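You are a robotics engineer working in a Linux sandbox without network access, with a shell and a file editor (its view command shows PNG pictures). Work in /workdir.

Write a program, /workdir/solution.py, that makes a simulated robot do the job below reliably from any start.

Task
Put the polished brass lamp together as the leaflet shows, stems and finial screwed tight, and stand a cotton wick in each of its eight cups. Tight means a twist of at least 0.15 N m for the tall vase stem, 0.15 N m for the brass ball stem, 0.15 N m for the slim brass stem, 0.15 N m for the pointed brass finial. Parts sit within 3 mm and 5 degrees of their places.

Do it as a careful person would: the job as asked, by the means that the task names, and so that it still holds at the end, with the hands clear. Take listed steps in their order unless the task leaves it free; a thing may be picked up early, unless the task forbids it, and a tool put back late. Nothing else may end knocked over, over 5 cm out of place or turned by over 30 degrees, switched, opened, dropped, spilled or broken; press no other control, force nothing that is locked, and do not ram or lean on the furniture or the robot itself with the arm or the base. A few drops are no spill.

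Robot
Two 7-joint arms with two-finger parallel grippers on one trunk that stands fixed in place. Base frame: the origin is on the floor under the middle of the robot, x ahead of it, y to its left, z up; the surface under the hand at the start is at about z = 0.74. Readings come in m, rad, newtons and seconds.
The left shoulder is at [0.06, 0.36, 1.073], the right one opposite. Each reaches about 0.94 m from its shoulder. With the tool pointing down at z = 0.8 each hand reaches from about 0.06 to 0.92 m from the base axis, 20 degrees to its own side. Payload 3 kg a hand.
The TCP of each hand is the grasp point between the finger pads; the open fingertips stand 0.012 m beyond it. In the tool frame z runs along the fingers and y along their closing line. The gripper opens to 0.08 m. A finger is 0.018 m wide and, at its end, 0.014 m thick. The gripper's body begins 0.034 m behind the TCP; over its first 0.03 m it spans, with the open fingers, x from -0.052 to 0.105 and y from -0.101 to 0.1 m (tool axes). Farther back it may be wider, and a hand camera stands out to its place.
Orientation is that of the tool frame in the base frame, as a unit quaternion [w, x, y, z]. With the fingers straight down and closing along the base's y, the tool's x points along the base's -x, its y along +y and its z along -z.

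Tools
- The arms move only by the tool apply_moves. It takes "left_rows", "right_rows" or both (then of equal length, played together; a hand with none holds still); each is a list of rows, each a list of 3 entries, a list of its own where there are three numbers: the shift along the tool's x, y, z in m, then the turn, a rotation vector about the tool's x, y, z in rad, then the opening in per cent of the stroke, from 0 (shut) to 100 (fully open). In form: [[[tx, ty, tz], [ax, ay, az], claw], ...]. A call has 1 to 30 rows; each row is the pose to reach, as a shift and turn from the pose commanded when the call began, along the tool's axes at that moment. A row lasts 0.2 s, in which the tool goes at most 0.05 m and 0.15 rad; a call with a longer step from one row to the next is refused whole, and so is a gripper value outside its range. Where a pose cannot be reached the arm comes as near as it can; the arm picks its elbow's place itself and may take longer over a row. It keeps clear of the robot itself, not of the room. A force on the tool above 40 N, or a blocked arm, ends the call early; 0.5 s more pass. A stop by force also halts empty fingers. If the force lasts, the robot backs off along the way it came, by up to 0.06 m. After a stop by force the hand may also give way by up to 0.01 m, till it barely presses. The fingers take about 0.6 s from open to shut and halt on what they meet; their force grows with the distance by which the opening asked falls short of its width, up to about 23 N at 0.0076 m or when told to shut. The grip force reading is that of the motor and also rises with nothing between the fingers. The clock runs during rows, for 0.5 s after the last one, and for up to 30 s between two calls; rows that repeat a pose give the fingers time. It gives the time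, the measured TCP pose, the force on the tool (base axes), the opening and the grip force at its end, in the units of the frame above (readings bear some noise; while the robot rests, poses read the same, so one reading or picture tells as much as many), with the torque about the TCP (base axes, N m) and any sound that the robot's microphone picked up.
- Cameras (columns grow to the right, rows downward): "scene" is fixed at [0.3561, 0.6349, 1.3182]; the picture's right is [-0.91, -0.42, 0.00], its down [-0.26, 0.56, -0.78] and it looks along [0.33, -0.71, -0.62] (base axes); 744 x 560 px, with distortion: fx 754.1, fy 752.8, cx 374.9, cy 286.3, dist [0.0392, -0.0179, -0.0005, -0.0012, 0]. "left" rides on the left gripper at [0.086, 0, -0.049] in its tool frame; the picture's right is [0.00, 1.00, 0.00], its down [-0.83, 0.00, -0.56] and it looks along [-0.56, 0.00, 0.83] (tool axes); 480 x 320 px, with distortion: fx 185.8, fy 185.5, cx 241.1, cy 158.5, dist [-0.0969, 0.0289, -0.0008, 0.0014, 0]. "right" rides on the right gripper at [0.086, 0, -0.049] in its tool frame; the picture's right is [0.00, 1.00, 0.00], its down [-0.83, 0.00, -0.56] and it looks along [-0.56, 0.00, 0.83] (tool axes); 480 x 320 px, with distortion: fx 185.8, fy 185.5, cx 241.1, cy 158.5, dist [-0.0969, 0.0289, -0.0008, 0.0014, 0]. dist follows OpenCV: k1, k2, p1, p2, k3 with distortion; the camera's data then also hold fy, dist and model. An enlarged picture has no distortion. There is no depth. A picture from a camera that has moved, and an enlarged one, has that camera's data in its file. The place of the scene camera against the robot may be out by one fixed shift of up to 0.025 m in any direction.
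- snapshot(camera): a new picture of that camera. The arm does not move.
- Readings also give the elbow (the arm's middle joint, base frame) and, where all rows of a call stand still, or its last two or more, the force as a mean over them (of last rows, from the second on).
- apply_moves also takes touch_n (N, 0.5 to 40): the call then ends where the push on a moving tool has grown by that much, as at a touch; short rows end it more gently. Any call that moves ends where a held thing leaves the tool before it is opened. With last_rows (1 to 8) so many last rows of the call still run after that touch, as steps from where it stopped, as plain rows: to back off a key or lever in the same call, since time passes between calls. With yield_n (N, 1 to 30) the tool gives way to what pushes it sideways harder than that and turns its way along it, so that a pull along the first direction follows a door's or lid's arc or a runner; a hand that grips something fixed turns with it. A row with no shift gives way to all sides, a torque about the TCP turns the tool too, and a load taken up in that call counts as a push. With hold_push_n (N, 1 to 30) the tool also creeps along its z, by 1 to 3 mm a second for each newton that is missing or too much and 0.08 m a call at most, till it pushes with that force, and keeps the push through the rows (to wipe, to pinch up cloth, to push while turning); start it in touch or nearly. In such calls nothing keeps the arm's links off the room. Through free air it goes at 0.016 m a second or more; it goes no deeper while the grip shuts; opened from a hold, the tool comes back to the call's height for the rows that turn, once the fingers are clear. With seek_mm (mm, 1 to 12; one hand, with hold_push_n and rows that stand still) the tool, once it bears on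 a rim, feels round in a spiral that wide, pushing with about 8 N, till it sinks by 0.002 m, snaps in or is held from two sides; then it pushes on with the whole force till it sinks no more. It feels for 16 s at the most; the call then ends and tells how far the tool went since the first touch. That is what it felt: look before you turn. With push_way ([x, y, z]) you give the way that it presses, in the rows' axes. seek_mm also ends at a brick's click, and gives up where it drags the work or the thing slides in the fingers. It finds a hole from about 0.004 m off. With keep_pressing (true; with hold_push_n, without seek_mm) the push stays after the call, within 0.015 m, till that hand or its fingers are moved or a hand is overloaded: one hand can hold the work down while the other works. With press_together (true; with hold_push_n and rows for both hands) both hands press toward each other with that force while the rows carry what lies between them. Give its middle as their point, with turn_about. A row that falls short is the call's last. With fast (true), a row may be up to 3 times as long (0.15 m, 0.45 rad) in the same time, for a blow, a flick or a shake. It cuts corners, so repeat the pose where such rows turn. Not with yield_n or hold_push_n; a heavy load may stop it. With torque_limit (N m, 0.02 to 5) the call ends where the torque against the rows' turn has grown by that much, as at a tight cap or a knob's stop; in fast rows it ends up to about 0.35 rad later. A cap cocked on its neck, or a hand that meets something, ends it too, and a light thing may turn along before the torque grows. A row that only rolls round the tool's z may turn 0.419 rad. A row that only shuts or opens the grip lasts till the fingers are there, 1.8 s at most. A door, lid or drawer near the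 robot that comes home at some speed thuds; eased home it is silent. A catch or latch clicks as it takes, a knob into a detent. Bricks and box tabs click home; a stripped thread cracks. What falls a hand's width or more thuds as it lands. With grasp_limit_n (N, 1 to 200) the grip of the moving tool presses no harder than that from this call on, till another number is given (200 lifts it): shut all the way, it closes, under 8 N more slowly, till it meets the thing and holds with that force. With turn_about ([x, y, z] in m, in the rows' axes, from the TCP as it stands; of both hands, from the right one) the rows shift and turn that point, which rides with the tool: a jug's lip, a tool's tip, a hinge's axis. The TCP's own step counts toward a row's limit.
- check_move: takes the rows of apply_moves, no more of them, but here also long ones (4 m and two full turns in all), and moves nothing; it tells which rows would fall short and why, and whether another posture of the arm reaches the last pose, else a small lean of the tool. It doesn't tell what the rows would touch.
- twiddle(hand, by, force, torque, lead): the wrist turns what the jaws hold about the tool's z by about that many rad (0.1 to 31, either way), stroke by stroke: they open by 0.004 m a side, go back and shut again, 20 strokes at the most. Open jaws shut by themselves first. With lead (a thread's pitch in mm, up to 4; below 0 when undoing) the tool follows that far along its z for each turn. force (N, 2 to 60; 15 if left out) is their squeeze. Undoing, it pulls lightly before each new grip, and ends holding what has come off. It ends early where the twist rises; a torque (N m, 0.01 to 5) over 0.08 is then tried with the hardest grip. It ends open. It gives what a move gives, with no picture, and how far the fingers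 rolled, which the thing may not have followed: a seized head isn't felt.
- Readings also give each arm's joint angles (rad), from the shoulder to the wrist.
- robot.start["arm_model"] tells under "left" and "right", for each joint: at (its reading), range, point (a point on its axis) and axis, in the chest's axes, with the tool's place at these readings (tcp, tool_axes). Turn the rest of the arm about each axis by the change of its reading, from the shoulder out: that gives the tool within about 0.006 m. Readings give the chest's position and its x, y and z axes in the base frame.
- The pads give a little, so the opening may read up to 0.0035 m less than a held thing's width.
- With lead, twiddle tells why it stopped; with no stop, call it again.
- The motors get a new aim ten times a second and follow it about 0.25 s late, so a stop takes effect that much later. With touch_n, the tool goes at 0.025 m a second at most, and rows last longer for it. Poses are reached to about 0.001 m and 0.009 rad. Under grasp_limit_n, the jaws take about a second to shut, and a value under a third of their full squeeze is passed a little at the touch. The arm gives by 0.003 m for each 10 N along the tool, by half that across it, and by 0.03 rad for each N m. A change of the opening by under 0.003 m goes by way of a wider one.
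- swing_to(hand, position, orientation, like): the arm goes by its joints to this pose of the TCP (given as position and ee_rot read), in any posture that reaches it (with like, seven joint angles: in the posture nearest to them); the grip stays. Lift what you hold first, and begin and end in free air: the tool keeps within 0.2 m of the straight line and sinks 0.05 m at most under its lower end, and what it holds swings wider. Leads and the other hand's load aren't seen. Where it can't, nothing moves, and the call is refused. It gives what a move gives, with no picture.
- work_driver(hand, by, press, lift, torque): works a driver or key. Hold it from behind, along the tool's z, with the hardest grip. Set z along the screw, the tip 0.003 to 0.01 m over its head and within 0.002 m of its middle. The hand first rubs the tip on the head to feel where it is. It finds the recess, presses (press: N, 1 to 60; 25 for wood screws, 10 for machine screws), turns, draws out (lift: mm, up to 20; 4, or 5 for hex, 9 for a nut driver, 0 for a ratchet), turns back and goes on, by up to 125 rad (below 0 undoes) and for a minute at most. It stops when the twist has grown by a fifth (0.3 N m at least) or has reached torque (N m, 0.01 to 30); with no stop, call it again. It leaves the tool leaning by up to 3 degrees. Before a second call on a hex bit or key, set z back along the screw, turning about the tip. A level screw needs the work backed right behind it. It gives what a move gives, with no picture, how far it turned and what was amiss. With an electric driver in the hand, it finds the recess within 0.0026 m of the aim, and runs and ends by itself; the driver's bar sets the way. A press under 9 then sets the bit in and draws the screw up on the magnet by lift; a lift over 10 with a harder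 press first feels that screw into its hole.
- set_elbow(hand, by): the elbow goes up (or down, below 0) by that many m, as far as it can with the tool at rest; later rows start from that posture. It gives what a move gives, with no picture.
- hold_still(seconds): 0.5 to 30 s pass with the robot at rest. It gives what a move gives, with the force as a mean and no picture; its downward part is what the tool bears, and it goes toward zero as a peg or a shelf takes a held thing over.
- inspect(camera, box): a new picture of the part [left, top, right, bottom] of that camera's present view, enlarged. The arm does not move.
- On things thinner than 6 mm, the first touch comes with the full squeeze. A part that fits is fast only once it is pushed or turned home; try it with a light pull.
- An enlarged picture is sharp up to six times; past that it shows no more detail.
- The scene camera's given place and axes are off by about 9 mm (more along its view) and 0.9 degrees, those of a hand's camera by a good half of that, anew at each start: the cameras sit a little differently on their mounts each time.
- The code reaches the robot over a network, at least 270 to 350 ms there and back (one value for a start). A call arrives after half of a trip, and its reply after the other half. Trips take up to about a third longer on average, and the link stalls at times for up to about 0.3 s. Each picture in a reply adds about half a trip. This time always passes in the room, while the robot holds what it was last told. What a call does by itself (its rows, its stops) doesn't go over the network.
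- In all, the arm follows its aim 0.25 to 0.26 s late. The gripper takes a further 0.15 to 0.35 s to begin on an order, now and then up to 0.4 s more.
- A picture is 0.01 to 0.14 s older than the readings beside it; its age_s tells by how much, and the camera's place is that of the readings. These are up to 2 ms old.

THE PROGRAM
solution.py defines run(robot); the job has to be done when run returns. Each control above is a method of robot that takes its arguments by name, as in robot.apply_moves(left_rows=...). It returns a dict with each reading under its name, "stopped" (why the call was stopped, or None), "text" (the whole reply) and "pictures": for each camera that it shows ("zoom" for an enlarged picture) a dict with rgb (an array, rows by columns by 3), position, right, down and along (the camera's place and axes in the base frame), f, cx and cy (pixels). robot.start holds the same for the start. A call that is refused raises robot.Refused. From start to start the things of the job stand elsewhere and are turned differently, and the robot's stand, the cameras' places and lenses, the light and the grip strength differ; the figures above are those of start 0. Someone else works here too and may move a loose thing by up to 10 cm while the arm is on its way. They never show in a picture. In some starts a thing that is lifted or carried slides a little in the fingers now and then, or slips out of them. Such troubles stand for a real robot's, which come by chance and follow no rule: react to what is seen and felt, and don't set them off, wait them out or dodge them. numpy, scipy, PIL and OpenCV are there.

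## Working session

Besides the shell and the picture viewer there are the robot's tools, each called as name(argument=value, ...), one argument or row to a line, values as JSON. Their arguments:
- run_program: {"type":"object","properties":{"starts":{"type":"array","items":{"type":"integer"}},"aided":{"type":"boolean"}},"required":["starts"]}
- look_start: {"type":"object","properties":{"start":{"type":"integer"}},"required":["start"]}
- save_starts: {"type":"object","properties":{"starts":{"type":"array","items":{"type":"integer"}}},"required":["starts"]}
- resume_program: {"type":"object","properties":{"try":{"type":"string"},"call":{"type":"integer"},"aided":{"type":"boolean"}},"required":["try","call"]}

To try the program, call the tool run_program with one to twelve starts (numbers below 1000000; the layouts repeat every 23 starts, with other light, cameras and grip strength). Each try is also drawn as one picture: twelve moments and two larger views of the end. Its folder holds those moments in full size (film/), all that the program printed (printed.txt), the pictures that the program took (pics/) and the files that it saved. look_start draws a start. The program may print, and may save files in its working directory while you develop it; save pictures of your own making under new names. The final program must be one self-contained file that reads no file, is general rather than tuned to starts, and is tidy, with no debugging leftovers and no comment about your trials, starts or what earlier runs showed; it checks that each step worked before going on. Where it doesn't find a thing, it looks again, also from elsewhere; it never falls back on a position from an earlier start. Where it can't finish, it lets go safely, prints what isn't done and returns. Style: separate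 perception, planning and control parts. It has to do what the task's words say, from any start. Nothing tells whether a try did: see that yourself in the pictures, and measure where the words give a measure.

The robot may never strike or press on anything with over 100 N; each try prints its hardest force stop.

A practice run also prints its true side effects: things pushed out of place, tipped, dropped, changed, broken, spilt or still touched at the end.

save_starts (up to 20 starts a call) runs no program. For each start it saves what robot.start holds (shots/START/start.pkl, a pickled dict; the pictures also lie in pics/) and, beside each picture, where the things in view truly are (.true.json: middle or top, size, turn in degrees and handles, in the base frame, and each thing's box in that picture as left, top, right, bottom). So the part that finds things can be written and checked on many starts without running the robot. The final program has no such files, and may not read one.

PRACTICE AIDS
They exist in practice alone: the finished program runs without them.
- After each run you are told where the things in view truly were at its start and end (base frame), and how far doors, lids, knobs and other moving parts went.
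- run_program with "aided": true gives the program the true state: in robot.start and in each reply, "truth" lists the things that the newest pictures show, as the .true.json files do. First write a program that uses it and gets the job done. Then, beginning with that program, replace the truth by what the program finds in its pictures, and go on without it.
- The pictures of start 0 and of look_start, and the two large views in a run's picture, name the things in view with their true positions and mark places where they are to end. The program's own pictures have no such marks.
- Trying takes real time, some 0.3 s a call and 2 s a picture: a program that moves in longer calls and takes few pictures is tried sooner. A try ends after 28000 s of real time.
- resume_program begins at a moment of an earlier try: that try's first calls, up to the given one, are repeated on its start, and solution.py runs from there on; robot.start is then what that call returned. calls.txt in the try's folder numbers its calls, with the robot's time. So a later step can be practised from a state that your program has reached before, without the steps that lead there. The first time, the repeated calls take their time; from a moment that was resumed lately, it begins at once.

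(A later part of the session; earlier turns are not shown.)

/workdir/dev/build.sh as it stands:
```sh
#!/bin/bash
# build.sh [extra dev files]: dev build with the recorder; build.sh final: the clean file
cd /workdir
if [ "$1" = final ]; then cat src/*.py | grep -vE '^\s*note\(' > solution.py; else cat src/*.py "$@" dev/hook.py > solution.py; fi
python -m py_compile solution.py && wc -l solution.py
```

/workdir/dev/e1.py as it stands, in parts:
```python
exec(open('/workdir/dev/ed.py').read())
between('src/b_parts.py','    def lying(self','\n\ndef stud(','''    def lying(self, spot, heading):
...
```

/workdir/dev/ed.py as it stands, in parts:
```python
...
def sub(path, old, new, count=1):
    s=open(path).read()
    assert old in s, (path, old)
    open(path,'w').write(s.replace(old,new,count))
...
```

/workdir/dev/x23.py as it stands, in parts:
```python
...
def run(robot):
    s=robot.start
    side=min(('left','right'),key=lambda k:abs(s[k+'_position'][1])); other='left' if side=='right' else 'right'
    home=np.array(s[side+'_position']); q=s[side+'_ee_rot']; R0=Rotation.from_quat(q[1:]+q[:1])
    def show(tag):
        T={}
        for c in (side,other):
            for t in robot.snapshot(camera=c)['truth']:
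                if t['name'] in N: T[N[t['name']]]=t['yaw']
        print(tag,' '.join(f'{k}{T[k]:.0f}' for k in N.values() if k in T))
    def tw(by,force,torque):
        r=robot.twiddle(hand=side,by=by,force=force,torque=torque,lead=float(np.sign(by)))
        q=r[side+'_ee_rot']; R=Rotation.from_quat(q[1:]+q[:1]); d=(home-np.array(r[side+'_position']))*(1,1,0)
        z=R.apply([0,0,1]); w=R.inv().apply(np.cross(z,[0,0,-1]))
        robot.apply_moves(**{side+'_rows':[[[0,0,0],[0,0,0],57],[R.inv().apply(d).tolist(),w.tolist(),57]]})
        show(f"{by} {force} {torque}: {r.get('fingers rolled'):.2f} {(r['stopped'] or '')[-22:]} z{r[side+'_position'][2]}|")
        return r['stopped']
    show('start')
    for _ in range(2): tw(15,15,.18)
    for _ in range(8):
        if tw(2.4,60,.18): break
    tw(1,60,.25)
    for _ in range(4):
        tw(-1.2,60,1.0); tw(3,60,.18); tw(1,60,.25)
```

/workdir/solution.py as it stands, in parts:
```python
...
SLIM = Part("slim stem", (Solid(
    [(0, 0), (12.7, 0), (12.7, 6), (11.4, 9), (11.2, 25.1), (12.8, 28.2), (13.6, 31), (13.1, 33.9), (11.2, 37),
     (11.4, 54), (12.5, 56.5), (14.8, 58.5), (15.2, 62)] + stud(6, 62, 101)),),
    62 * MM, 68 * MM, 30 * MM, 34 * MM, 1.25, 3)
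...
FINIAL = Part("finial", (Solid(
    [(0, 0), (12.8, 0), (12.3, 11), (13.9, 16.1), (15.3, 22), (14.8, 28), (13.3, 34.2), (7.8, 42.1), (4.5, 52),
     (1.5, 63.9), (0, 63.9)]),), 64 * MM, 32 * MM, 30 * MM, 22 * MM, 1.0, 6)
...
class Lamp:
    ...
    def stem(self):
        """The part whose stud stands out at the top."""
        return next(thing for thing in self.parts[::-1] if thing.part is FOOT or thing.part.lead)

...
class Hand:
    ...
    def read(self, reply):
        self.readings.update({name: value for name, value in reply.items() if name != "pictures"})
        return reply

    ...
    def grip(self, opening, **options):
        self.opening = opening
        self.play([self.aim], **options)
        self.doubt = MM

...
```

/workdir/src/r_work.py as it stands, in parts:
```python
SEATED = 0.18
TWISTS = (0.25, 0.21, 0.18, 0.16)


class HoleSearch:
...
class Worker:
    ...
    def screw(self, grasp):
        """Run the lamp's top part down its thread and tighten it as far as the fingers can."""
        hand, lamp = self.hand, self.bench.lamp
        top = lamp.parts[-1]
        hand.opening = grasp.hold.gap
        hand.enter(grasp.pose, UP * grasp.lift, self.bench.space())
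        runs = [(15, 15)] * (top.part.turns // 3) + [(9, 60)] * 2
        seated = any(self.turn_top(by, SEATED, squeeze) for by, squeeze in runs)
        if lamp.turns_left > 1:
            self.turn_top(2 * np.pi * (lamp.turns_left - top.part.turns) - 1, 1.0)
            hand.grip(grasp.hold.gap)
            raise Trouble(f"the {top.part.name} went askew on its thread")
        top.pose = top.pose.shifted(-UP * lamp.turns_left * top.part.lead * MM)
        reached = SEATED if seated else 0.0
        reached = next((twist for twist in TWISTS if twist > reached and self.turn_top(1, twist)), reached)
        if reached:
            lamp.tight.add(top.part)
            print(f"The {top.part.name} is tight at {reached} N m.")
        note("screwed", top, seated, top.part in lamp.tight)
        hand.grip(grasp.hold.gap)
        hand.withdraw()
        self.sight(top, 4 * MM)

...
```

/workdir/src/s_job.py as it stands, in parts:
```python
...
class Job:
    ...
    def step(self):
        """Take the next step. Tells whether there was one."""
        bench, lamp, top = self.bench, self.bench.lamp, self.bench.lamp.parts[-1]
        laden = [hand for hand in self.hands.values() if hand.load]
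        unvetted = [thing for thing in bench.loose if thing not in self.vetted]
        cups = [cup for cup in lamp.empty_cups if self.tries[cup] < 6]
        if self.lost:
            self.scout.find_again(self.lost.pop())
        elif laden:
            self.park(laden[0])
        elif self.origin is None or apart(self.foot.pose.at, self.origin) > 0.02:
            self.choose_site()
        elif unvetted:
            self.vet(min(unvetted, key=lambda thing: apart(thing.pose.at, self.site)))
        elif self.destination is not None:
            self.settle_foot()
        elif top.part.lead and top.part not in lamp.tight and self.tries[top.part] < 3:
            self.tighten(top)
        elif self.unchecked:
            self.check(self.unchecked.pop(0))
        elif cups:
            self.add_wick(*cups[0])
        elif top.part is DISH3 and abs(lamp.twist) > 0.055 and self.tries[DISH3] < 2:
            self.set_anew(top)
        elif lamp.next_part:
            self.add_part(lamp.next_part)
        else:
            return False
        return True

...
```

```bash
cd /workdir; grep -h "twidd" runs/*/log.txt | grep -E "'torque': 0\.(3|4|5|6)" | sed -E 's/.*(\{.*)/\1/' | cut -c1-230 | head -20
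python - <<'E'
s=open('/workdir/dev/x23.py').read()
s=s[:s.index("    show('start')")]+'''    for _ in range(2): tw(15,15,.18)
    tw(9,15,.18); tw(1,60,.21); tw(-.3,60,.15); tw(1,60,.25); tw(-.3,60,.15)
    for t in (.25,.3,.3,.35,.35,.4,.5): tw(.6,60,t)
    tw(1,60,.25); tw(1,60,.25); tw(-.3,60,.15); tw(-.3,60,.2); tw(-.3,60,.25)
'''
s=s.replace("z{r[side+'_position'][2]}|","{[l for l in r['text'].splitlines() if 'sound' in l] or ''}|")
open('/workdir/dev/x24.py','w').write(s)
E
cp dev/x24.py solution.py
```

```text
(no output)
```

resume_program(
  try="029_start122",
  call=613,
  aided=true,
)

```text
start 122: the program ran to its end; ended at 1989 s after 76 calls; force stops 0; side effects: none; picture: runs/031_start122/film.png
truly, at the start (base frame, m): brass lamp foot middle [0.612, -0.046, 0.778], turned 2.0 degrees; brass bell collar middle [0.412, 0.051, 0.75], turned 4.0 degrees; flat brass ring middle [0.472, -0.277, 0.747], turned -37.0 degrees; five-cup oil dish middle [0.711, 0.185, 0.754], turned -86.0 degrees; three-cup oil dish middle [0.461, 0.199, 0.754], turned 157.0 degrees; cotton wick middle [0.471, 0.053, 0.757], turned 38.0 degrees; cotton wick middle [0.735, 0.008, 0.757], turned -83.0 degrees; cotton wick middle [0.488, 0.008, 0.757], turned 78.0 degrees; cotton wick middle [0.878, -0.299, 0.757], turned 170.0 degrees; cotton wick middle [0.73, -0.066, 0.757], turned 12.0 degrees; cotton wick middle [0.741, -0.169, 0.761], turned -26.0 degrees; cotton wick middle [0.8, -0.318, 0.757], turned 67.0 degrees; cotton wick middle [0.541, -0.181, 0.757], turned 21.0 degrees; tall vase stem middle [0.592, 0.172, 0.785], turned -152.0 degrees; brass ball stem middle [0.731, -0.436, 0.779], turned -72.0 degrees; slim brass stem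 middle [0.79, 0.342, 0.79], turned 5.0 degrees
truly, at the end (base frame, m): brass lamp foot middle [0.631, -0.008, 0.778], turned -4.0 degrees; brass bell collar middle [0.63, -0.009, 0.795], turned 9.0 degrees; flat brass ring middle [0.631, -0.008, 0.877], turned -21.0 degrees; five-cup oil dish middle [0.624, -0.008, 0.938], turned -95.0 degrees; three-cup oil dish middle [0.638, 0.001, 1.028], turned 140.0 degrees; cotton wick middle [0.616, 0.051, 0.956], turned 38.0 degrees; cotton wick middle [0.6, 0.229, 0.757], turned -2.0 degrees; cotton wick middle [0.683, 0.023, 0.956], turned 89.0 degrees; cotton wick middle [0.621, -0.299, 0.757], turned -81.0 degrees; cotton wick middle [0.676, -0.048, 0.956], turned -56.0 degrees; cotton wick middle [0.606, -0.065, 0.956], turned 35.0 degrees; cotton wick middle [0.8, -0.318, 0.757], turned 67.0 degrees; cotton wick middle [0.569, -0.003, 0.956], turned -8.0 degrees; tall vase stem middle [0.631, -0.008, 0.85], turned 179.0 degrees; brass ball stem middle [0.631, -0.008, 0.923], turned -45.0 degrees; slim brass stem middle [0.631, -0.008, 1.002], turned -52.0 degrees
15 15 0.18: 14.99  | foot-4 vase-180 ball-42 d5-92 slim-45 d3148
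15 15 0.18: 14.99  | foot-4 vase-180 ball-42 d5-92 slim-45 d3148
9 15 0.18: 8.06 o the torque asked for | foot-4 vase-180 ball-42 d5-92 slim-45 d3148
1 60 0.21: 0.02 o the torque asked for | foot-4 vase-180 ball-42 d5-92 slim-44 d3149
-0.3 60 0.15: 0.00 o the torque asked for | foot-4 vase-180 ball-42 d5-92 slim-42 d3150
1 60 0.25: 0.04 o the torque asked for | foot-4 vase-180 ball-42 d5-92 slim-44 d3148
-0.3 60 0.15: 0.00 o the torque asked for | foot-4 vase-180 ball-42 d5-92 slim-43 d3149
0.6 60 0.25: 0.04 o the torque asked for | foot-4 vase-180 ball-42 d5-92 slim-45 d3147
0.6 60 0.3: 0.02 o the torque asked for | foot-4 vase-180 ball-42 d5-92 slim-47 d3145
0.6 60 0.3: 0.02 o the torque asked for | foot-4 vase-180 ball-42 d5-92 slim-47 d3145
0.6 60 0.35: 0.02 o the torque asked for | foot-4 vase-180 ball-42 d5-92 slim-49 d3143
0.6 60 0.35: 0.02 o the torque asked for | foot-4 vase-179 ball-41 d5-91 slim-49 d3144
0.6 60 0.4: 0.02 o the torque asked for | foot-4 vase-180 ball-42 d5-92 slim-51 d3141
0.6 60 0.5: 0.02 o the torque asked for | foot-4 vase179 ball-45 d5-94 slim-56 d3136
1 60 0.25: 0.00 o the torque asked for | foot-4 vase179 ball-45 d5-95 slim-56 d3136
1 60 0.25: 0.00 o the torque asked for | foot-4 vase179 ball-45 d5-95 slim-56 d3136
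-0.3 60 0.15: 0.00 o the torque asked for | foot-4 vase179 ball-45 d5-95 slim-55 d3138
-0.3 60 0.2: 0.00 o the torque asked for | foot-4 vase179 ball-45 d5-95 slim-54 d3139
-0.3 60 0.25: 0.00 o the torque asked for | foot-4 vase179 ball-45 d5-95 slim-52 d3140
```

```bash
cd /workdir && cp tmp/solution_final_v2.py solution.py
```

```text
(no output)
```

```bash
cd /workdir && cp -r src tmp/src_v7 && python - <<'E'
exec(open('/workdir/dev/ed.py').read())
W='/workdir/src/r_work.py'; J='/workdir/src/s_job.py'
sub(W,'''TWISTS = (0.25, 0.21, 0.18, 0.16)
''','''TWISTS = (0.25, 0.21, 0.18, 0.16)
FIRM_TWISTS = (0.4, 0.32, *TWISTS)
''')
sub(W,'''        """Run the lamp's top part down its thread and tighten it as far as the fingers can."""
''','''        """Run the lamp's top part down its thread and tighten it, with less twist each time that the fingers slip.

        The finial's twist also bears on the slim stem, which turns one dish against the other if it gives way.
        So that stem is made the tighter of the two, and the finial is brought to its seat with a light grip.
        """
''')
sub(W,'''[(15, 15)] * (top.part.turns // 3) + [(9, 60)] * 2''','''[(15, 15)] * (top.part.turns // 3) + [(9, 15)] * (top.part is FINIAL) + [(9, 60)] * 2''')
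sub(W,'''        reached = SEATED if seated else 0.0
        reached = next((twist for twist in TWISTS if''','''        twists = FIRM_TWISTS if top.part is SLIM else TWISTS
        reached = SEATED if seated else 0.0
        reached = next((twist for twist in twists if''')
sub(J,'abs(lamp.twist) > 0.055','abs(lamp.twist) > np.radians(2)')
E
diff -r tmp/src_v7 src; timeout 300 python dev/m1.py 6 2>&1 | tail -6; dev/build.sh final && cp solution.py tmp/solution_final_v3.py; awk 'length>120' solution.py | wc -l; grep -nE "note\(|open\(|truth|pickle|import os|sleep" solution.py
```

```text
diff -r tmp/src_v7/r_work.py src/r_work.py
4a5
> FIRM_TWISTS = (0.4, 0.32, *TWISTS)
231c232,236
<         """Run the lamp's top part down its thread and tighten it as far as the fingers can."""
---
>         """Run the lamp's top part down its thread and tighten it, with less twist each time that the fingers slip.
> 
>         The finial's twist also bears on the slim stem, which turns one dish against the other if it gives way.
>         So that stem is made the tighter of the two, and the finial is brought to its seat with a light grip.
>         """
236c241
<         runs = [(15, 15)] * (top.part.turns // 3) + [(9, 60)] * 2
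---
>         runs = [(15, 15)] * (top.part.turns // 3) + [(9, 15)] * (top.part is FINIAL) + [(9, 60)] * 2
242a248
>         twists = FIRM_TWISTS if top.part is SLIM else TWISTS
244c250
<         reached = next((twist for twist in TWISTS if twist > reached and self.turn_top(1, twist)), reached)
---
>         reached = next((twist for twist in twists if twist > reached and self.turn_top(1, twist)), reached)
diff -r tmp/src_v7/s_job.py src/s_job.py
226c226
<         elif top.part is DISH3 and abs(lamp.twist) > 0.055 and self.tries[DISH3] < 2:
---
>         elif top.part is DISH3 and abs(lamp.twist) > np.radians(2) and self.tries[DISH3] < 2:
The tall vase stem is tight at 0.21 N m.
The ball stem is tight at 0.21 N m.
The slim stem is tight at 0.21 N m.
The finial is tight at 0.21 N m.
done 1459.60000000009 486 []
2905 solution.py
0
```

run_program(
  starts=[122,121,124,128,129,131,132,134,136,137,139,156],
)

```text
start 122: the program ran to its end; ended at 1967 s after 712 calls; force stops 0; side effects: none; picture: runs/032_start122/film.png
truly, at the start (base frame, m): brass lamp foot middle [0.612, -0.046, 0.778], turned 2.0 degrees; brass bell collar middle [0.412, 0.051, 0.75], turned 4.0 degrees; flat brass ring middle [0.472, -0.277, 0.747], turned -37.0 degrees; five-cup oil dish middle [0.711, 0.185, 0.754], turned -86.0 degrees; three-cup oil dish middle [0.461, 0.199, 0.754], turned 157.0 degrees; cotton wick middle [0.471, 0.053, 0.757], turned 38.0 degrees; cotton wick middle [0.735, 0.008, 0.757], turned -83.0 degrees; cotton wick middle [0.488, 0.008, 0.757], turned 78.0 degrees; cotton wick middle [0.878, -0.299, 0.757], turned 170.0 degrees; cotton wick middle [0.73, -0.066, 0.757], turned 12.0 degrees; cotton wick middle [0.741, -0.169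, 0.761], turned -26.0 degrees; cotton wick middle [0.8, -0.318, 0.757], turned 67.0 degrees; cotton wick middle [0.541, -0.181, 0.757], turned 21.0 degrees; tall vase stem middle [0.592, 0.172, 0.785], turned -152.0 degrees; brass ball stem middle [0.731, -0.436, 0.779], turned -72.0 degrees; slim brass stem middle [0.79, 0.342, 0.79], turned 5.0 degrees
truly, at the end (base frame, m): brass lamp foot middle [0.631, -0.009, 0.778], turned -3.0 degrees; brass bell collar middle [0.631, -0.01, 0.795], turned 10.0 degrees; flat brass ring middle [0.63, -0.009, 0.877], turned -21.0 degrees; five-cup oil dish middle [0.625, -0.009, 0.938], turned -88.0 degrees; three-cup oil dish middle [0.636, 0.001, 1.028], turned 152.0 degrees; cotton wick middle [0.609, 0.048, 0.956], turned 45.0 degrees; cotton wick middle [0.653, 0.03, 1.046], turned 57.0 degrees; cotton wick middle [0.679, 0.029, 0.956], turned 96.0 degrees; cotton wick middle [0.682, -0.043, 0.956], turned -49.0 degrees; cotton wick middle [0.614, -0.067, 0.956], turned 42.0 degrees; cotton wick middle [0.655, -0.047, 1.046], turned -52.0 degrees; cotton wick middle [0.57, -0.011, 0.956], turned -1.0 degrees; tall vase stem middle [0.631, -0.009, 0.85], turned -179.0 degrees; brass ball stem middle [0.631, -0.009, 0.923], turned -35.0 degrees; slim brass stem middle [0.631, -0.009, 1.002], turned -48.0 degrees; pointed brass finial middle [0.631, -0.009, 1.074], turned -161.0 degrees
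The cotton wick is 2 mm off its place in the fingers.
The tall vase stem is tight at 0.25 N m.
The ball stem is tight at 0.25 N m.
The slim stem is tight at 0.4 N m.
The finial is tight at 0.25 N m.
The lamp is together and has a wick in each cup.

start 121: the program ran to its end; ended at 1867 s after 670 calls; force stops 0; side effects: none; picture: runs/032_start121/film.png
truly, at the start (base frame, m): brass lamp foot middle [0.617, -0.027, 0.778], turned 87.0 degrees; brass bell collar middle [0.492, 0.091, 0.75], turned -23.0 degrees; flat brass ring middle [0.478, -0.183, 0.747], turned 13.0 degrees; five-cup oil dish middle [0.697, 0.253, 0.754], turned 7.0 degrees; three-cup oil dish middle [0.382, 0.289, 0.754], turned -27.0 degrees; cotton wick middle [0.724, 0.116, 0.757], turned 179.0 degrees; cotton wick middle [0.613, 0.133, 0.757], turned -116.0 degrees; cotton wick middle [0.592, -0.383, 0.757], turned 119.0 degrees; cotton wick middle [0.742, -0.089, 0.757], turned -120.0 degrees; cotton wick middle [0.507, -0.111, 0.757], turned -40.0 degrees; cotton wick middle [0.762, 0.01, 0.757], turned -168.0 degrees; cotton wick middle [0.689, -0.19, 0.761], turned -171.0 degrees; cotton wick middle [0.42, -0.265, 0.757], turned -86.0 degrees; tall vase stem middle [0.431, -0.096, 0.785], turned -151.0 degrees; brass ball stem middle [0.596, -0.145, 0.779], turned -76.0 degrees; slim brass stem middle [0.563, 0.117, 0.79], turned -18.0 degrees
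truly, at the end (base frame, m): brass lamp foot middle [0.617, -0.028, 0.778], turned 82.0 degrees; brass bell collar middle [0.616, -0.028, 0.795], turned 63.0 degrees; flat brass ring middle [0.617, -0.028, 0.877], turned 22.0 degrees; five-cup oil dish middle [0.615, -0.034, 0.938], turned -16.0 degrees; three-cup oil dish middle [0.606, -0.032, 1.028], turned -69.0 degrees; cotton wick middle [0.666, 0.009, 0.956], turned -83.0 degrees; cotton wick middle [0.595, 0.03, 0.956], turned -28.0 degrees; cotton wick middle [0.574, -0.045, 1.046], turned -102.0 degrees; cotton wick middle [0.668, -0.062, 0.956], turned -143.0 degrees; cotton wick middle [0.555, -0.03, 0.956], turned -52.0 degrees; cotton wick middle [0.652, -0.056, 1.046], turned 61.0 degrees; cotton wick middle [0.6, -0.087, 0.956], turned 77.0 degrees; tall vase stem middle [0.617, -0.028, 0.85], turned -148.0 degrees; brass ball stem middle [0.617, -0.028, 0.923], turned -102.0 degrees; slim brass stem middle [0.617, -0.028, 1.002], turned -16.0 degrees; long-stemmed strainer middle [0.534, -0.437, 0.801], turned 90.0 degrees
The tall vase stem is tight at 0.25 N m.
The ball stem is tight at 0.25 N m.
A wick of the five-cup dish is astray in its cup.
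The slim stem is tight at 0.32 N m.
The three-cup dish is 1 mm off its place in the fingers.
The three-cup dish is 2 mm off its place in the fingers.
The finial is tight at 0.25 N m.
Not done: the three-cup dish is turned off its place.

start 124: the program ran to its end; ended at 1854 s after 670 calls; force stops 0; side effects: none; picture: runs/032_start124/film.png
truly, at the start (base frame, m): brass lamp foot middle [0.715, -0.044, 0.778], turned 66.0 degrees; brass bell collar middle [0.532, 0.144, 0.75], turned 94.0 degrees; flat brass ring middle [0.568, -0.159, 0.747], turned 42.0 degrees; five-cup oil dish middle [0.714, 0.195, 0.754], turned -90.0 degrees; three-cup oil dish middle [0.446, 0.299, 0.754], turned -134.0 degrees; cotton wick middle [0.423, -0.174, 0.757], turned -44.0 degrees; cotton wick middle [0.706, -0.399, 0.757], turned 136.0 degrees; cotton wick middle [0.463, -0.234, 0.757], turned 84.0 degrees; cotton wick middle [0.626, -0.333, 0.757], turned 0.0 degrees; cotton wick middle [0.61, 0.096, 0.757], turned -97.0 degrees; cotton wick middle [0.543, -0.042, 0.757], turned 91.0 degrees; cotton wick middle [0.506, -0.333, 0.757], turned -23.0 degrees; cotton wick middle [0.572, 0.023, 0.757], turned -25.0 degrees; tall vase stem middle [0.454, 0.032, 0.785], turned 136.0 degrees; brass ball stem middle [0.479, -0.11, 0.779], turned 89.0 degrees; slim brass stem middle [0.863, 0.292, 0.79], turned 171.0 degrees
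truly, at the end (base frame, m): brass lamp foot middle [0.62, -0.048, 0.778], turned 56.0 degrees; brass bell collar middle [0.62, -0.048, 0.795], turned 54.0 degrees; flat brass ring middle [0.62, -0.048, 0.877], turned 49.0 degrees; five-cup oil dish middle [0.618, -0.042, 0.938], turned -163.0 degrees; three-cup oil dish middle [0.616, -0.038, 1.028], turned -163.0 degrees; cotton wick middle [0.56, -0.046, 0.956], turned -41.0 degrees; cotton wick middle [0.589, -0.082, 1.046], turned 76.0 degrees; cotton wick middle [0.601, -0.106, 0.956], turned 68.0 degrees; cotton wick middle [0.664, -0.058, 1.046], turned -30.0 degrees; cotton wick middle [0.67, -0.086, 0.956], turned -83.0 degrees; cotton wick middle [0.602, 0.01, 0.956], turned 123.0 degrees; cotton wick middle [0.671, -0.014, 0.956], turned 8.0 degrees; tall vase stem middle [0.62, -0.048, 0.85], turned 114.0 degrees; brass ball stem middle [0.62, -0.048, 0.923], turned 69.0 degrees; slim brass stem middle [0.62, -0.048, 1.002], turned 146.0 degrees; pointed brass finial middle [0.62, -0.048, 1.074], turned 88.0 degrees
The tall vase stem is tight at 0.25 N m.
The ball stem is tight at 0.25 N m.
The slim stem is tight at 0.4 N m.
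The finial is tight at 0.25 N m.
The lamp is together and has a wick in each cup.

start 128: the program ran to its end; ended at 2119 s after 775 calls; force stops 0; side effects: none; picture: runs/032_start128/film.png
truly, at the start (base frame, m): brass lamp foot middle [0.702, -0.106, 0.778], turned 167.0 degrees; brass bell collar middle [0.564, 0.06, 0.75], turned 72.0 degrees; flat brass ring middle [0.541, -0.218, 0.747], turned -4.0 degrees; five-cup oil dish middle [0.774, 0.086, 0.754], turned -92.0 degrees; three-cup oil dish middle [0.849, 0.252, 0.754], turned 55.0 degrees; cotton wick middle [0.541, -0.04, 0.757], turned -170.0 degrees; cotton wick middle [0.817, -0.082, 0.757], turned -6.0 degrees; cotton wick middle [0.751, -0.358, 0.761], turned 39.0 degrees; cotton wick middle [0.593, -0.127, 0.757], turned -50.0 degrees; cotton wick middle [0.511, -0.121, 0.757], turned -165.0 degrees; cotton wick middle [0.459, -0.338, 0.757], turned -20.0 degrees; cotton wick middle [0.577, -0.446, 0.757], turned 46.0 degrees; cotton wick middle [0.451, -0.241, 0.757], turned 170.0 degrees; tall vase stem middle [0.627, -0.285, 0.785], turned -114.0 degrees; brass ball stem middle [0.646, -0.391, 0.779], turned -3.0 degrees; slim brass stem middle [0.64, 0.106, 0.79], turned 36.0 degrees
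truly, at the end (base frame, m): brass lamp foot middle [0.577, -0.058, 0.778], turned 159.0 degrees; brass bell collar middle [0.576, -0.058, 0.795], turned 10.0 degrees; flat brass ring middle [0.576, -0.057, 0.877], turned 55.0 degrees; five-cup oil dish middle [0.571, -0.057, 0.938], turned -98.0 degrees; three-cup oil dish middle [0.582, -0.068, 1.028], turned 22.0 degrees; cotton wick middle [0.633, -0.029, 0.956], turned -162.0 degrees; cotton wick middle [0.604, -0.023, 1.046], turned -137.0 degrees; cotton wick middle [0.622, -0.101, 0.956], turned 56.0 degrees; cotton wick middle [0.567, 0.003, 0.956], turned -43.0 degrees; cotton wick middle [0.517, -0.048, 0.956], turned 171.0 degrees; cotton wick middle [0.532, -0.05, 1.046], turned 129.0 degrees; cotton wick middle [0.594, -0.1, 1.046], turned -46.0 degrees; cotton wick middle [0.551, -0.113, 0.956], turned 146.0 degrees; tall vase stem middle [0.577, -0.058, 0.85], turned -99.0 degrees; brass ball stem middle [0.577, -0.058, 0.923], turned 12.0 degrees; slim brass stem middle [0.577, -0.058, 1.002], turned 56.0 degrees
Setback: the lamp foot is not where it was.
The tall vase stem is tight at 0.25 N m.
The ball stem is tight at 0.25 N m.
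The slim stem is tight at 0.32 N m.
The finial is tight at 0.25 N m.
The lamp is together and has a wick in each cup.

start 129: the program ran to its end; ended at 1831 s after 633 calls; force stops 0; side effects: none; picture: runs/032_start129/film.png
truly, at the start (base frame, m): brass lamp foot middle [0.749, -0.034, 0.778], turned 64.0 degrees; brass bell collar middle [0.527, 0.105, 0.75], turned -105.0 degrees; flat brass ring middle [0.563, -0.217, 0.747], turned 53.0 degrees; five-cup oil dish middle [0.775, 0.162, 0.754], turned -104.0 degrees; three-cup oil dish middle [0.511, 0.291, 0.754], turned -29.0 degrees; cotton wick middle [0.567, -0.033, 0.757], turned 150.0 degrees; cotton wick middle [0.607, -0.037, 0.757], turned -2.0 degrees; cotton wick middle [0.674, -0.31, 0.757], turned -174.0 degrees; cotton wick middle [0.423, -0.226, 0.757], turned 19.0 degrees; cotton wick middle [0.493, -0.246, 0.757], turned -76.0 degrees; cotton wick middle [0.455, -0.291, 0.757], turned 144.0 degrees; cotton wick middle [0.651, -0.214, 0.757], turned -105.0 degrees; cotton wick middle [0.902, -0.244, 0.757], turned -102.0 degrees; tall vase stem middle [0.56, 0.023, 0.785], turned 125.0 degrees; brass ball stem middle [0.581, -0.101, 0.779], turned 20.0 degrees; slim brass stem middle [0.616, 0.135, 0.79], turned 61.0 degrees
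truly, at the end (base frame, m): brass lamp foot middle [0.661, 0.0, 0.778], turned 65.0 degrees; brass bell collar middle [0.662, 0.001, 0.795], turned -115.0 degrees; flat brass ring middle [0.662, 0.001, 0.877], turned 56.0 degrees; five-cup oil dish middle [0.658, 0.006, 0.938], turned -152.0 degrees; three-cup oil dish middle [0.652, -0.006, 1.028], turned -57.0 degrees; cotton wick middle [0.705, 0.045, 0.956], turned -116.0 degrees; cotton wick middle [0.632, 0.056, 0.956], turned 121.0 degrees; cotton wick middle [0.703, -0.02, 1.046], turned -144.0 degrees; cotton wick middle [0.658, 0.045, 1.046], turned 89.0 degrees; cotton wick middle [0.599, -0.01, 0.956], turned -63.0 degrees; cotton wick middle [0.624, -0.024, 1.046], turned -25.0 degrees; cotton wick middle [0.717, -0.027, 0.956], turned -43.0 degrees; cotton wick middle [0.652, -0.06, 0.956], turned 114.0 degrees; tall vase stem middle [0.661, 0.0, 0.85], turned 102.0 degrees; brass ball stem middle [0.661, 0.0, 0.923], turned -4.0 degrees; slim brass stem middle [0.661, 0.0, 1.002], turned 103.0 degrees
The tall vase stem is tight at 0.25 N m.
The ball stem is tight at 0.25 N m.
The slim stem is tight at 0.4 N m.
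The finial is tight at 0.25 N m.
The lamp is together and has a wick in each cup.

start 131: the program ran to its end; ended at 1938 s after 693 calls; force stops 0; side effects: none; picture: runs/032_start131/film.png
truly, at the start (base frame, m): brass lamp foot middle [0.703, -0.094, 0.778], turned 90.0 degrees; brass bell collar middle [0.509, 0.064, 0.75], turned 178.0 degrees; flat brass ring middle [0.453, -0.24, 0.747], turned -39.0 degrees; five-cup oil dish middle [0.703, 0.068, 0.754], turned -90.0 degrees; three-cup oil dish middle [0.568, 0.228, 0.754], turned -89.0 degrees; cotton wick middle [0.546, -0.136, 0.757], turned 61.0 degrees; cotton wick middle [0.443, -0.152, 0.757], turned 93.0 degrees; cotton wick middle [0.789, -0.196, 0.757], turned -144.0 degrees; cotton wick middle [0.563, -0.235, 0.757], turned -4.0 degrees; cotton wick middle [0.8, -0.004, 0.757], turned 169.0 degrees; cotton wick middle [0.588, -0.436, 0.757], turned 103.0 degrees; cotton wick middle [0.742, -0.504, 0.757], turned 51.0 degrees; cotton wick middle [0.61, -0.274, 0.757], turned -39.0 degrees; tall vase stem middle [0.573, -0.045, 0.785], turned -142.0 degrees; brass ball stem middle [0.554, -0.344, 0.779], turned -160.0 degrees; slim brass stem middle [0.826, 0.175, 0.79], turned 44.0 degrees
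truly, at the end (base frame, m): brass lamp foot middle [0.54, 0.051, 0.778], turned 125.0 degrees; brass bell collar middle [0.539, 0.051, 0.795], turned 173.0 degrees; flat brass ring middle [0.539, 0.051, 0.877], turned -30.0 degrees; five-cup oil dish middle [0.545, 0.046, 0.938], turned 45.0 degrees; three-cup oil dish middle [0.528, 0.047, 1.028], turned -74.0 degrees; cotton wick middle [0.48, 0.06, 0.956], turned -24.0 degrees; cotton wick middle [0.513, -0.005, 0.956], turned -141.0 degrees; cotton wick middle [0.55, 0.095, 1.046], turned -94.0 degrees; cotton wick middle [0.595, 0.079, 0.956], turned 22.0 degrees; cotton wick middle [0.585, 0.006, 0.956], turned 175.0 degrees; cotton wick middle [0.497, 0.038, 1.046], turned 2.0 degrees; cotton wick middle [0.573, 0.019, 1.046], turned 51.0 degrees; cotton wick middle [0.531, 0.112, 0.956], turned -13.0 degrees; tall vase stem middle [0.54, 0.051, 0.85], turned -141.0 degrees; brass ball stem middle [0.54, 0.051, 0.923], turned -136.0 degrees; slim brass stem middle [0.54, 0.051, 1.002], turned -1.0 degrees
Setback: the bell collar is not where it was.
The tall vase stem is tight at 0.25 N m.
The ball stem is tight at 0.25 N m.
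The slim stem is tight at 0.4 N m.
The finial is tight at 0.25 N m.
The lamp is together and has a wick in each cup.

start 132: the program ran to its end; ended at 1949 s after 682 calls; force stops 0; side effects: none; picture: runs/032_start132/film.png
truly, at the start (base frame, m): brass lamp foot middle [0.659, -0.012, 0.778], turned 91.0 degrees; brass bell collar middle [0.839, 0.344, 0.75], turned -162.0 degrees; flat brass ring middle [0.477, -0.221, 0.747], turned -28.0 degrees; five-cup oil dish middle [0.693, 0.169, 0.754], turned -171.0 degrees; three-cup oil dish middle [0.443, 0.267, 0.754], turned -90.0 degrees; cotton wick middle [0.78, 0.059, 0.757], turned -102.0 degrees; cotton wick middle [0.628, -0.335, 0.757], turned 42.0 degrees; cotton wick middle [0.55, -0.023, 0.757], turned -125.0 degrees; cotton wick middle [0.753, -0.229, 0.761], turned -153.0 degrees; cotton wick middle [0.562, -0.172, 0.757], turned -149.0 degrees; cotton wick middle [0.806, -0.291, 0.757], turned 105.0 degrees; cotton wick middle [0.667, -0.118, 0.757], turned 42.0 degrees; cotton wick middle [0.586, -0.228, 0.757], turned -16.0 degrees; tall vase stem middle [0.471, 0.045, 0.785], turned 92.0 degrees; brass ball stem middle [0.473, -0.091, 0.779], turned 102.0 degrees; slim brass stem middle [0.549, 0.319, 0.79], turned 94.0 degrees
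truly, at the end (base frame, m): brass lamp foot middle [0.658, -0.013, 0.778], turned 86.0 degrees; brass bell collar middle [0.658, -0.012, 0.795], turned 162.0 degrees; flat brass ring middle [0.657, -0.012, 0.877], turned -22.0 degrees; five-cup oil dish middle [0.656, -0.006, 0.938], turned -164.0 degrees; three-cup oil dish middle [0.647, -0.013, 1.028], turned -92.0 degrees; cotton wick middle [0.682, 0.025, 1.046], turned -81.0 degrees; cotton wick middle [0.642, 0.047, 0.956], turned -33.0 degrees; cotton wick middle [0.638, -0.071, 0.956], turned -160.0 degrees; cotton wick middle [0.709, 0.021, 0.956], turned -175.0 degrees; cotton wick middle [0.68, -0.052, 1.046], turned 144.0 degrees; cotton wick middle [0.707, -0.051, 0.956], turned -54.0 degrees; cotton wick middle [0.596, -0.009, 0.956], turned -73.0 degrees; tall vase stem middle [0.658, -0.013, 0.85], turned 86.0 degrees; brass ball stem middle [0.658, -0.013, 0.923], turned 82.0 degrees; slim brass stem middle [0.658, -0.013, 1.002], turned 38.0 degrees; pointed brass finial middle [0.658, -0.013, 1.074], turned -103.0 degrees
The tall vase stem is tight at 0.25 N m.
The ball stem is tight at 0.25 N m.
The slim stem is 2 mm off its place in the fingers.
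The slim stem is tight at 0.4 N m.
The finial is 1 mm off its place in the fingers.
The finial is tight at 0.25 N m.
The lamp is together and has a wick in each cup.

start 134: the program ran to its end; ended at 1844 s after 646 calls; force stops 0; side effects: none; picture: runs/032_start134/film.png
truly, at the start (base frame, m): brass lamp foot middle [0.636, 0.006, 0.778], turned 86.0 degrees; brass bell collar middle [0.557, 0.167, 0.75], turned 8.0 degrees; flat brass ring middle [0.565, -0.21, 0.747], turned 3.0 degrees; five-cup oil dish middle [0.694, 0.173, 0.754], turned 93.0 degrees; three-cup oil dish middle [0.454, 0.296, 0.754], turned -178.0 degrees; cotton wick middle [0.6, -0.313, 0.757], turned -23.0 degrees; cotton wick middle [0.739, -0.007, 0.757], turned -29.0 degrees; cotton wick middle [0.778, 0.051, 0.757], turned -97.0 degrees; cotton wick middle [0.428, -0.146, 0.757], turned -38.0 degrees; cotton wick middle [0.793, -0.202, 0.757], turned 89.0 degrees; cotton wick middle [0.631, -0.179, 0.757], turned 15.0 degrees; cotton wick middle [0.641, -0.255, 0.757], turned -119.0 degrees; cotton wick middle [0.367, -0.155, 0.757], turned -129.0 degrees; tall vase stem middle [0.469, -0.023, 0.785], turned 47.0 degrees; brass ball stem middle [0.533, -0.31, 0.779], turned -51.0 degrees; slim brass stem middle [0.535, 0.387, 0.79], turned 10.0 degrees
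truly, at the end (base frame, m): brass lamp foot middle [0.637, 0.005, 0.778], turned 84.0 degrees; brass bell collar middle [0.637, 0.006, 0.795], turned -45.0 degrees; flat brass ring middle [0.637, 0.005, 0.877], turned 3.0 degrees; five-cup oil dish middle [0.642, 0.003, 0.938], turned 67.0 degrees; three-cup oil dish middle [0.64, 0.017, 1.028], turned 162.0 degrees; cotton wick middle [0.667, -0.028, 1.046], turned 48.0 degrees; cotton wick middle [0.605, 0.058, 0.956], turned -12.0 degrees; cotton wick middle [0.677, 0.052, 0.956], turned -149.0 degrees; cotton wick middle [0.577, -0.008, 0.956], turned -41.0 degrees; cotton wick middle [0.649, 0.05, 1.046], turned 159.0 degrees; cotton wick middle [0.693, -0.018, 0.956], turned 2.0 degrees; cotton wick middle [0.633, -0.056, 0.956], turned -102.0 degrees; cotton wick middle [0.593, -0.005, 1.046], turned 141.0 degrees; tall vase stem middle [0.637, 0.005, 0.85], turned 43.0 degrees; brass ball stem middle [0.637, 0.005, 0.923], turned 14.0 degrees; slim brass stem middle [0.637, 0.005, 1.002], turned -41.0 degrees
The tall vase stem is tight at 0.25 N m.
The ball stem is tight at 0.25 N m.
The slim stem is tight at 0.32 N m.
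The finial is tight at 0.25 N m.
The cotton wick is 2 mm off its place in the fingers.
Setback: the wick does not go into its cup.
The lamp is together and has a wick in each cup.

start 136: the program ran to its end; ended at 1468 s after 594 calls; force stops 0; side effects: none; picture: runs/032_start136/film.png
truly, at the start (base frame, m): brass lamp foot middle [0.707, -0.051, 0.778], turned 166.0 degrees; brass bell collar middle [0.547, 0.0, 0.75], turned -78.0 degrees; flat brass ring middle [0.479, -0.154, 0.747], turned -101.0 degrees; five-cup oil dish middle [0.886, 0.263, 0.754], turned 71.0 degrees; three-cup oil dish middle [0.559, 0.129, 0.754], turned 147.0 degrees; cotton wick middle [0.666, 0.1, 0.757], turned 156.0 degrees; cotton wick middle [0.451, -0.33, 0.757], turned -13.0 degrees; cotton wick middle [0.372, -0.09, 0.757], turned 7.0 degrees; cotton wick middle [0.87, -0.342, 0.757], turned -117.0 degrees; cotton wick middle [0.549, -0.366, 0.757], turned -177.0 degrees; cotton wick middle [0.793, -0.188, 0.757], turned -63.0 degrees; cotton wick middle [0.527, -0.303, 0.757], turned 18.0 degrees; cotton wick middle [0.639, -0.314, 0.757], turned 60.0 degrees; tall vase stem middle [0.612, -0.242, 0.785], turned 110.0 degrees; brass ball stem middle [0.609, -0.428, 0.779], turned -46.0 degrees; slim brass stem middle [0.75, 0.257, 0.79], turned -36.0 degrees
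truly, at the end (base frame, m): brass lamp foot middle [0.66, 0.001, 0.778], turned 159.0 degrees; brass bell collar middle [0.66, 0.001, 0.795], turned -94.0 degrees; flat brass ring middle [0.66, 0.001, 0.877], turned -108.0 degrees; five-cup oil dish middle [0.654, 0.001, 0.938], turned -82.0 degrees; three-cup oil dish middle [0.559, 0.129, 0.754], turned 147.0 degrees; cotton wick middle [0.715, -0.027, 0.956], turned 147.0 degrees; cotton wick middle [0.451, -0.33, 0.757], turned -13.0 degrees; cotton wick middle [0.705, 0.045, 0.956], turned 38.0 degrees; cotton wick middle [0.62, -0.36, 0.757], turned -1.0 degrees; cotton wick middle [0.549, -0.366, 0.757], turned -177.0 degrees; cotton wick middle [0.65, -0.06, 0.956], turned -42.0 degrees; cotton wick middle [0.598, -0.007, 0.956], turned 39.0 degrees; cotton wick middle [0.633, 0.058, 0.956], turned 90.0 degrees; tall vase stem middle [0.66, 0.001, 0.85], turned 110.0 degrees; brass ball stem middle [0.66, 0.001, 0.923], turned 60.0 degrees; slim brass stem middle [0.641, 0.016, 1.002], turned -66.0 degrees
The cotton wick is 3 mm off its place in the fingers.
The tall vase stem is tight at 0.25 N m.
The ball stem is tight at 0.25 N m.
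The cotton wick is 3 mm off its place in the fingers.
The slim stem is 4 mm off its place in the fingers.
Setback: the slim stem has slipped out of the fingers.
Stopped: the slim stem was not found.
Not done: the slim stem is not on the lamp; the three-cup dish is not on the lamp; the finial is not on the lamp; 3 of the cups have no wick.

start 137: the program ran to its end; ended at 2162 s after 767 calls; force stops 0; side effects: none; picture: runs/032_start137/film.png
truly, at the start (base frame, m): brass lamp foot middle [0.631, 0.011, 0.778], turned 87.0 degrees; brass bell collar middle [0.518, 0.142, 0.75], turned -23.0 degrees; flat brass ring middle [0.436, 0.001, 0.747], turned 37.0 degrees; five-cup oil dish middle [0.707, 0.205, 0.754], turned 11.0 degrees; three-cup oil dish middle [0.348, 0.176, 0.754], turned 170.0 degrees; cotton wick middle [0.417, -0.143, 0.757], turned 172.0 degrees; cotton wick middle [0.701, -0.112, 0.761], turned 151.0 degrees; cotton wick middle [0.792, -0.133, 0.757], turned -110.0 degrees; cotton wick middle [0.431, -0.274, 0.757], turned -73.0 degrees; cotton wick middle [0.515, 0.025, 0.757], turned 11.0 degrees; cotton wick middle [0.753, -0.237, 0.761], turned -88.0 degrees; cotton wick middle [0.549, -0.197, 0.757], turned 11.0 degrees; cotton wick middle [0.744, -0.372, 0.757], turned 155.0 degrees; tall vase stem middle [0.779, -0.059, 0.785], turned 162.0 degrees; brass ball stem middle [0.588, -0.139, 0.779], turned -177.0 degrees; slim brass stem middle [0.512, 0.243, 0.79], turned 50.0 degrees
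truly, at the end (base frame, m): brass lamp foot middle [0.631, 0.01, 0.778], turned 85.0 degrees; brass bell collar middle [0.632, 0.01, 0.795], turned -17.0 degrees; flat brass ring middle [0.632, 0.01, 0.877], turned 44.0 degrees; five-cup oil dish middle [0.63, 0.004, 0.938], turned -5.0 degrees; three-cup oil dish middle [0.635, 0.021, 1.028], turned 163.0 degrees; cotton wick middle [0.573, -0.004, 0.956], turned 165.0 degrees; cotton wick middle [0.663, -0.022, 1.046], turned -30.0 degrees; cotton wick middle [0.626, -0.051, 0.956], turned 9.0 degrees; cotton wick middle [0.588, 0.0, 1.046], turned 98.0 degrees; cotton wick middle [0.672, 0.056, 0.956], turned 29.0 degrees; cotton wick middle [0.687, -0.014, 0.956], turned -50.0 degrees; cotton wick middle [0.599, 0.063, 0.956], turned 80.0 degrees; cotton wick middle [0.644, 0.054, 1.046], turned -23.0 degrees; tall vase stem middle [0.631, 0.01, 0.85], turned 162.0 degrees; brass ball stem middle [0.631, 0.01, 0.923], turned 179.0 degrees; slim brass stem middle [0.631, 0.01, 1.002], turned 13.0 degrees
The cotton wick is 1 mm off its place in the fingers.
The tall vase stem is tight at 0.25 N m.
The flat ring is 1 mm off its place in the fingers.
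The flat ring is 7 mm off its place in the fingers.
The flat ring is 2 mm off its place in the fingers.
The ball stem is tight at 0.25 N m.
The slim stem is tight at 0.32 N m.
Setback: the three-cup dish has slipped out of the fingers.
The finial is tight at 0.25 N m.
Setback: the cotton wick is not where it was.
The lamp is together and has a wick in each cup.

start 139: the program ran to its end; ended at 1929 s after 671 calls; force stops 0; side effects: none; picture: runs/032_start139/film.png
truly, at the start (base frame, m): brass lamp foot middle [0.767, 0.022, 0.778], turned -19.0 degrees; brass bell collar middle [0.622, 0.163, 0.75], turned -145.0 degrees; flat brass ring middle [0.48, -0.133, 0.747], turned 130.0 degrees; five-cup oil dish middle [0.781, 0.2, 0.754], turned -89.0 degrees; three-cup oil dish middle [0.692, 0.362, 0.754], turned 124.0 degrees; cotton wick middle [0.591, -0.09, 0.757], turned 104.0 degrees; cotton wick middle [0.607, 0.059, 0.757], turned 39.0 degrees; cotton wick middle [0.883, -0.235, 0.757], turned 41.0 degrees; cotton wick middle [0.55, -0.211, 0.757], turned 4.0 degrees; cotton wick middle [0.754, -0.171, 0.761], turned 5.0 degrees; cotton wick middle [0.652, 0.08, 0.757], turned -78.0 degrees; cotton wick middle [0.588, -0.012, 0.757], turned 101.0 degrees; cotton wick middle [0.474, -0.214, 0.757], turned 112.0 degrees; tall vase stem middle [0.642, -0.025, 0.785], turned -101.0 degrees; brass ball stem middle [0.649, -0.17, 0.779], turned -82.0 degrees; slim brass stem middle [0.853, 0.317, 0.79], turned 14.0 degrees
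truly, at the end (base frame, m): brass lamp foot middle [0.55, 0.08, 0.778], turned 13.0 degrees; brass bell collar middle [0.55, 0.079, 0.795], turned -75.0 degrees; flat brass ring middle [0.55, 0.08, 0.877], turned 148.0 degrees; five-cup oil dish middle [0.547, 0.084, 0.938], turned -147.0 degrees; three-cup oil dish middle [0.562, 0.081, 1.028], turned 92.0 degrees; cotton wick middle [0.608, 0.057, 0.956], turned 63.0 degrees; cotton wick middle [0.489, 0.063, 0.956], turned 7.0 degrees; cotton wick middle [0.529, 0.04, 1.046], turned 176.0 degrees; cotton wick middle [0.547, 0.018, 0.956], turned -8.0 degrees; cotton wick middle [0.59, 0.127, 0.956], turned -49.0 degrees; tall vase stem middle [0.55, 0.08, 0.85], turned -123.0 degrees; brass ball stem middle [0.55, 0.08, 0.923], turned -80.0 degrees; slim brass stem middle [0.55, 0.08, 1.002], turned -38.0 degrees; pointed brass finial middle [0.55, 0.08, 1.074], turned 53.0 degrees; long-stemmed strainer middle [0.584, -0.387, 0.801], turned 90.0 degrees; round-bellied steamer pot middle [0.659, -0.541, 0.795], turned -90.0 degrees
The tall vase stem is tight at 0.25 N m.
The ball stem is tight at 0.25 N m.
The slim stem is tight at 0.4 N m.
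The finial is tight at 0.25 N m.
The lamp is together and has a wick in each cup.

start 156: the program ran to its end; ended at 2229 s after 790 calls; force stops 0; side effects: none; picture: runs/032_start156/film.png
truly, at the start (base frame, m): brass lamp foot middle [0.638, 0.091, 0.778], turned 90.0 degrees; brass bell collar middle [0.472, 0.394, 0.75], turned 59.0 degrees; flat brass ring middle [0.521, -0.198, 0.747], turned 146.0 degrees; five-cup oil dish middle [0.699, 0.262, 0.754], turned -95.0 degrees; three-cup oil dish middle [0.704, 0.435, 0.754], turned -108.0 degrees; cotton wick middle [0.532, 0.131, 0.757], turned -132.0 degrees; cotton wick middle [0.56, -0.047, 0.757], turned 9.0 degrees; cotton wick middle [0.538, 0.043, 0.757], turned 12.0 degrees; cotton wick middle [0.593, -0.199, 0.757], turned -123.0 degrees; cotton wick middle [0.713, -0.347, 0.757], turned 78.0 degrees; cotton wick middle [0.63, -0.043, 0.757], turned -146.0 degrees; cotton wick middle [0.739, 0.127, 0.757], turned -96.0 degrees; cotton wick middle [0.649, -0.196, 0.757], turned -21.0 degrees; tall vase stem middle [0.761, 0.019, 0.785], turned -20.0 degrees; brass ball stem middle [0.616, -0.137, 0.779], turned 108.0 degrees; slim brass stem middle [0.933, 0.364, 0.79], turned -31.0 degrees
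truly, at the end (base frame, m): brass lamp foot middle [0.51, 0.09, 0.778], turned 77.0 degrees; brass bell collar middle [0.51, 0.09, 0.795], turned 27.0 degrees; flat brass ring middle [0.509, 0.09, 0.877], turned 170.0 degrees; five-cup oil dish middle [0.507, 0.095, 0.938], turned -152.0 degrees; three-cup oil dish middle [0.505, 0.1, 1.028], turned -152.0 degrees; cotton wick middle [0.554, 0.134, 0.956], turned -136.0 degrees; cotton wick middle [0.565, 0.063, 0.956], turned -28.0 degrees; cotton wick middle [0.449, 0.079, 0.956], turned 12.0 degrees; cotton wick middle [0.501, 0.03, 0.956], turned -98.0 degrees; cotton wick middle [0.487, 0.051, 1.046], turned -97.0 degrees; cotton wick middle [0.481, 0.145, 0.956], turned -103.0 degrees; cotton wick middle [0.556, 0.089, 1.046], turned -165.0 degrees; cotton wick middle [0.489, 0.129, 1.046], turned 63.0 degrees; tall vase stem middle [0.51, 0.09, 0.85], turned -34.0 degrees; pointed brass finial middle [0.51, 0.09, 1.074], turned 74.0 degrees; long-stemmed strainer middle [0.534, -0.337, 0.801], turned 90.0 degrees
The cotton wick is 3 mm off its place in the fingers.
The slim stem is 2 mm off its place in the fingers.
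The tall vase stem is tight at 0.25 N m.
The ball stem is tight at 0.25 N m.
Setback: the cotton wick has slipped out of the fingers.
The slim stem is tight at 0.4 N m.
The finial is tight at 0.25 N m.
Setback: the cotton wick has slipped out of the fingers.
Setback: the cotton wick has slipped out of the fingers.
Setback: the cotton wick did not come between the fingers.
The lamp is together and has a wick in each cup.
```

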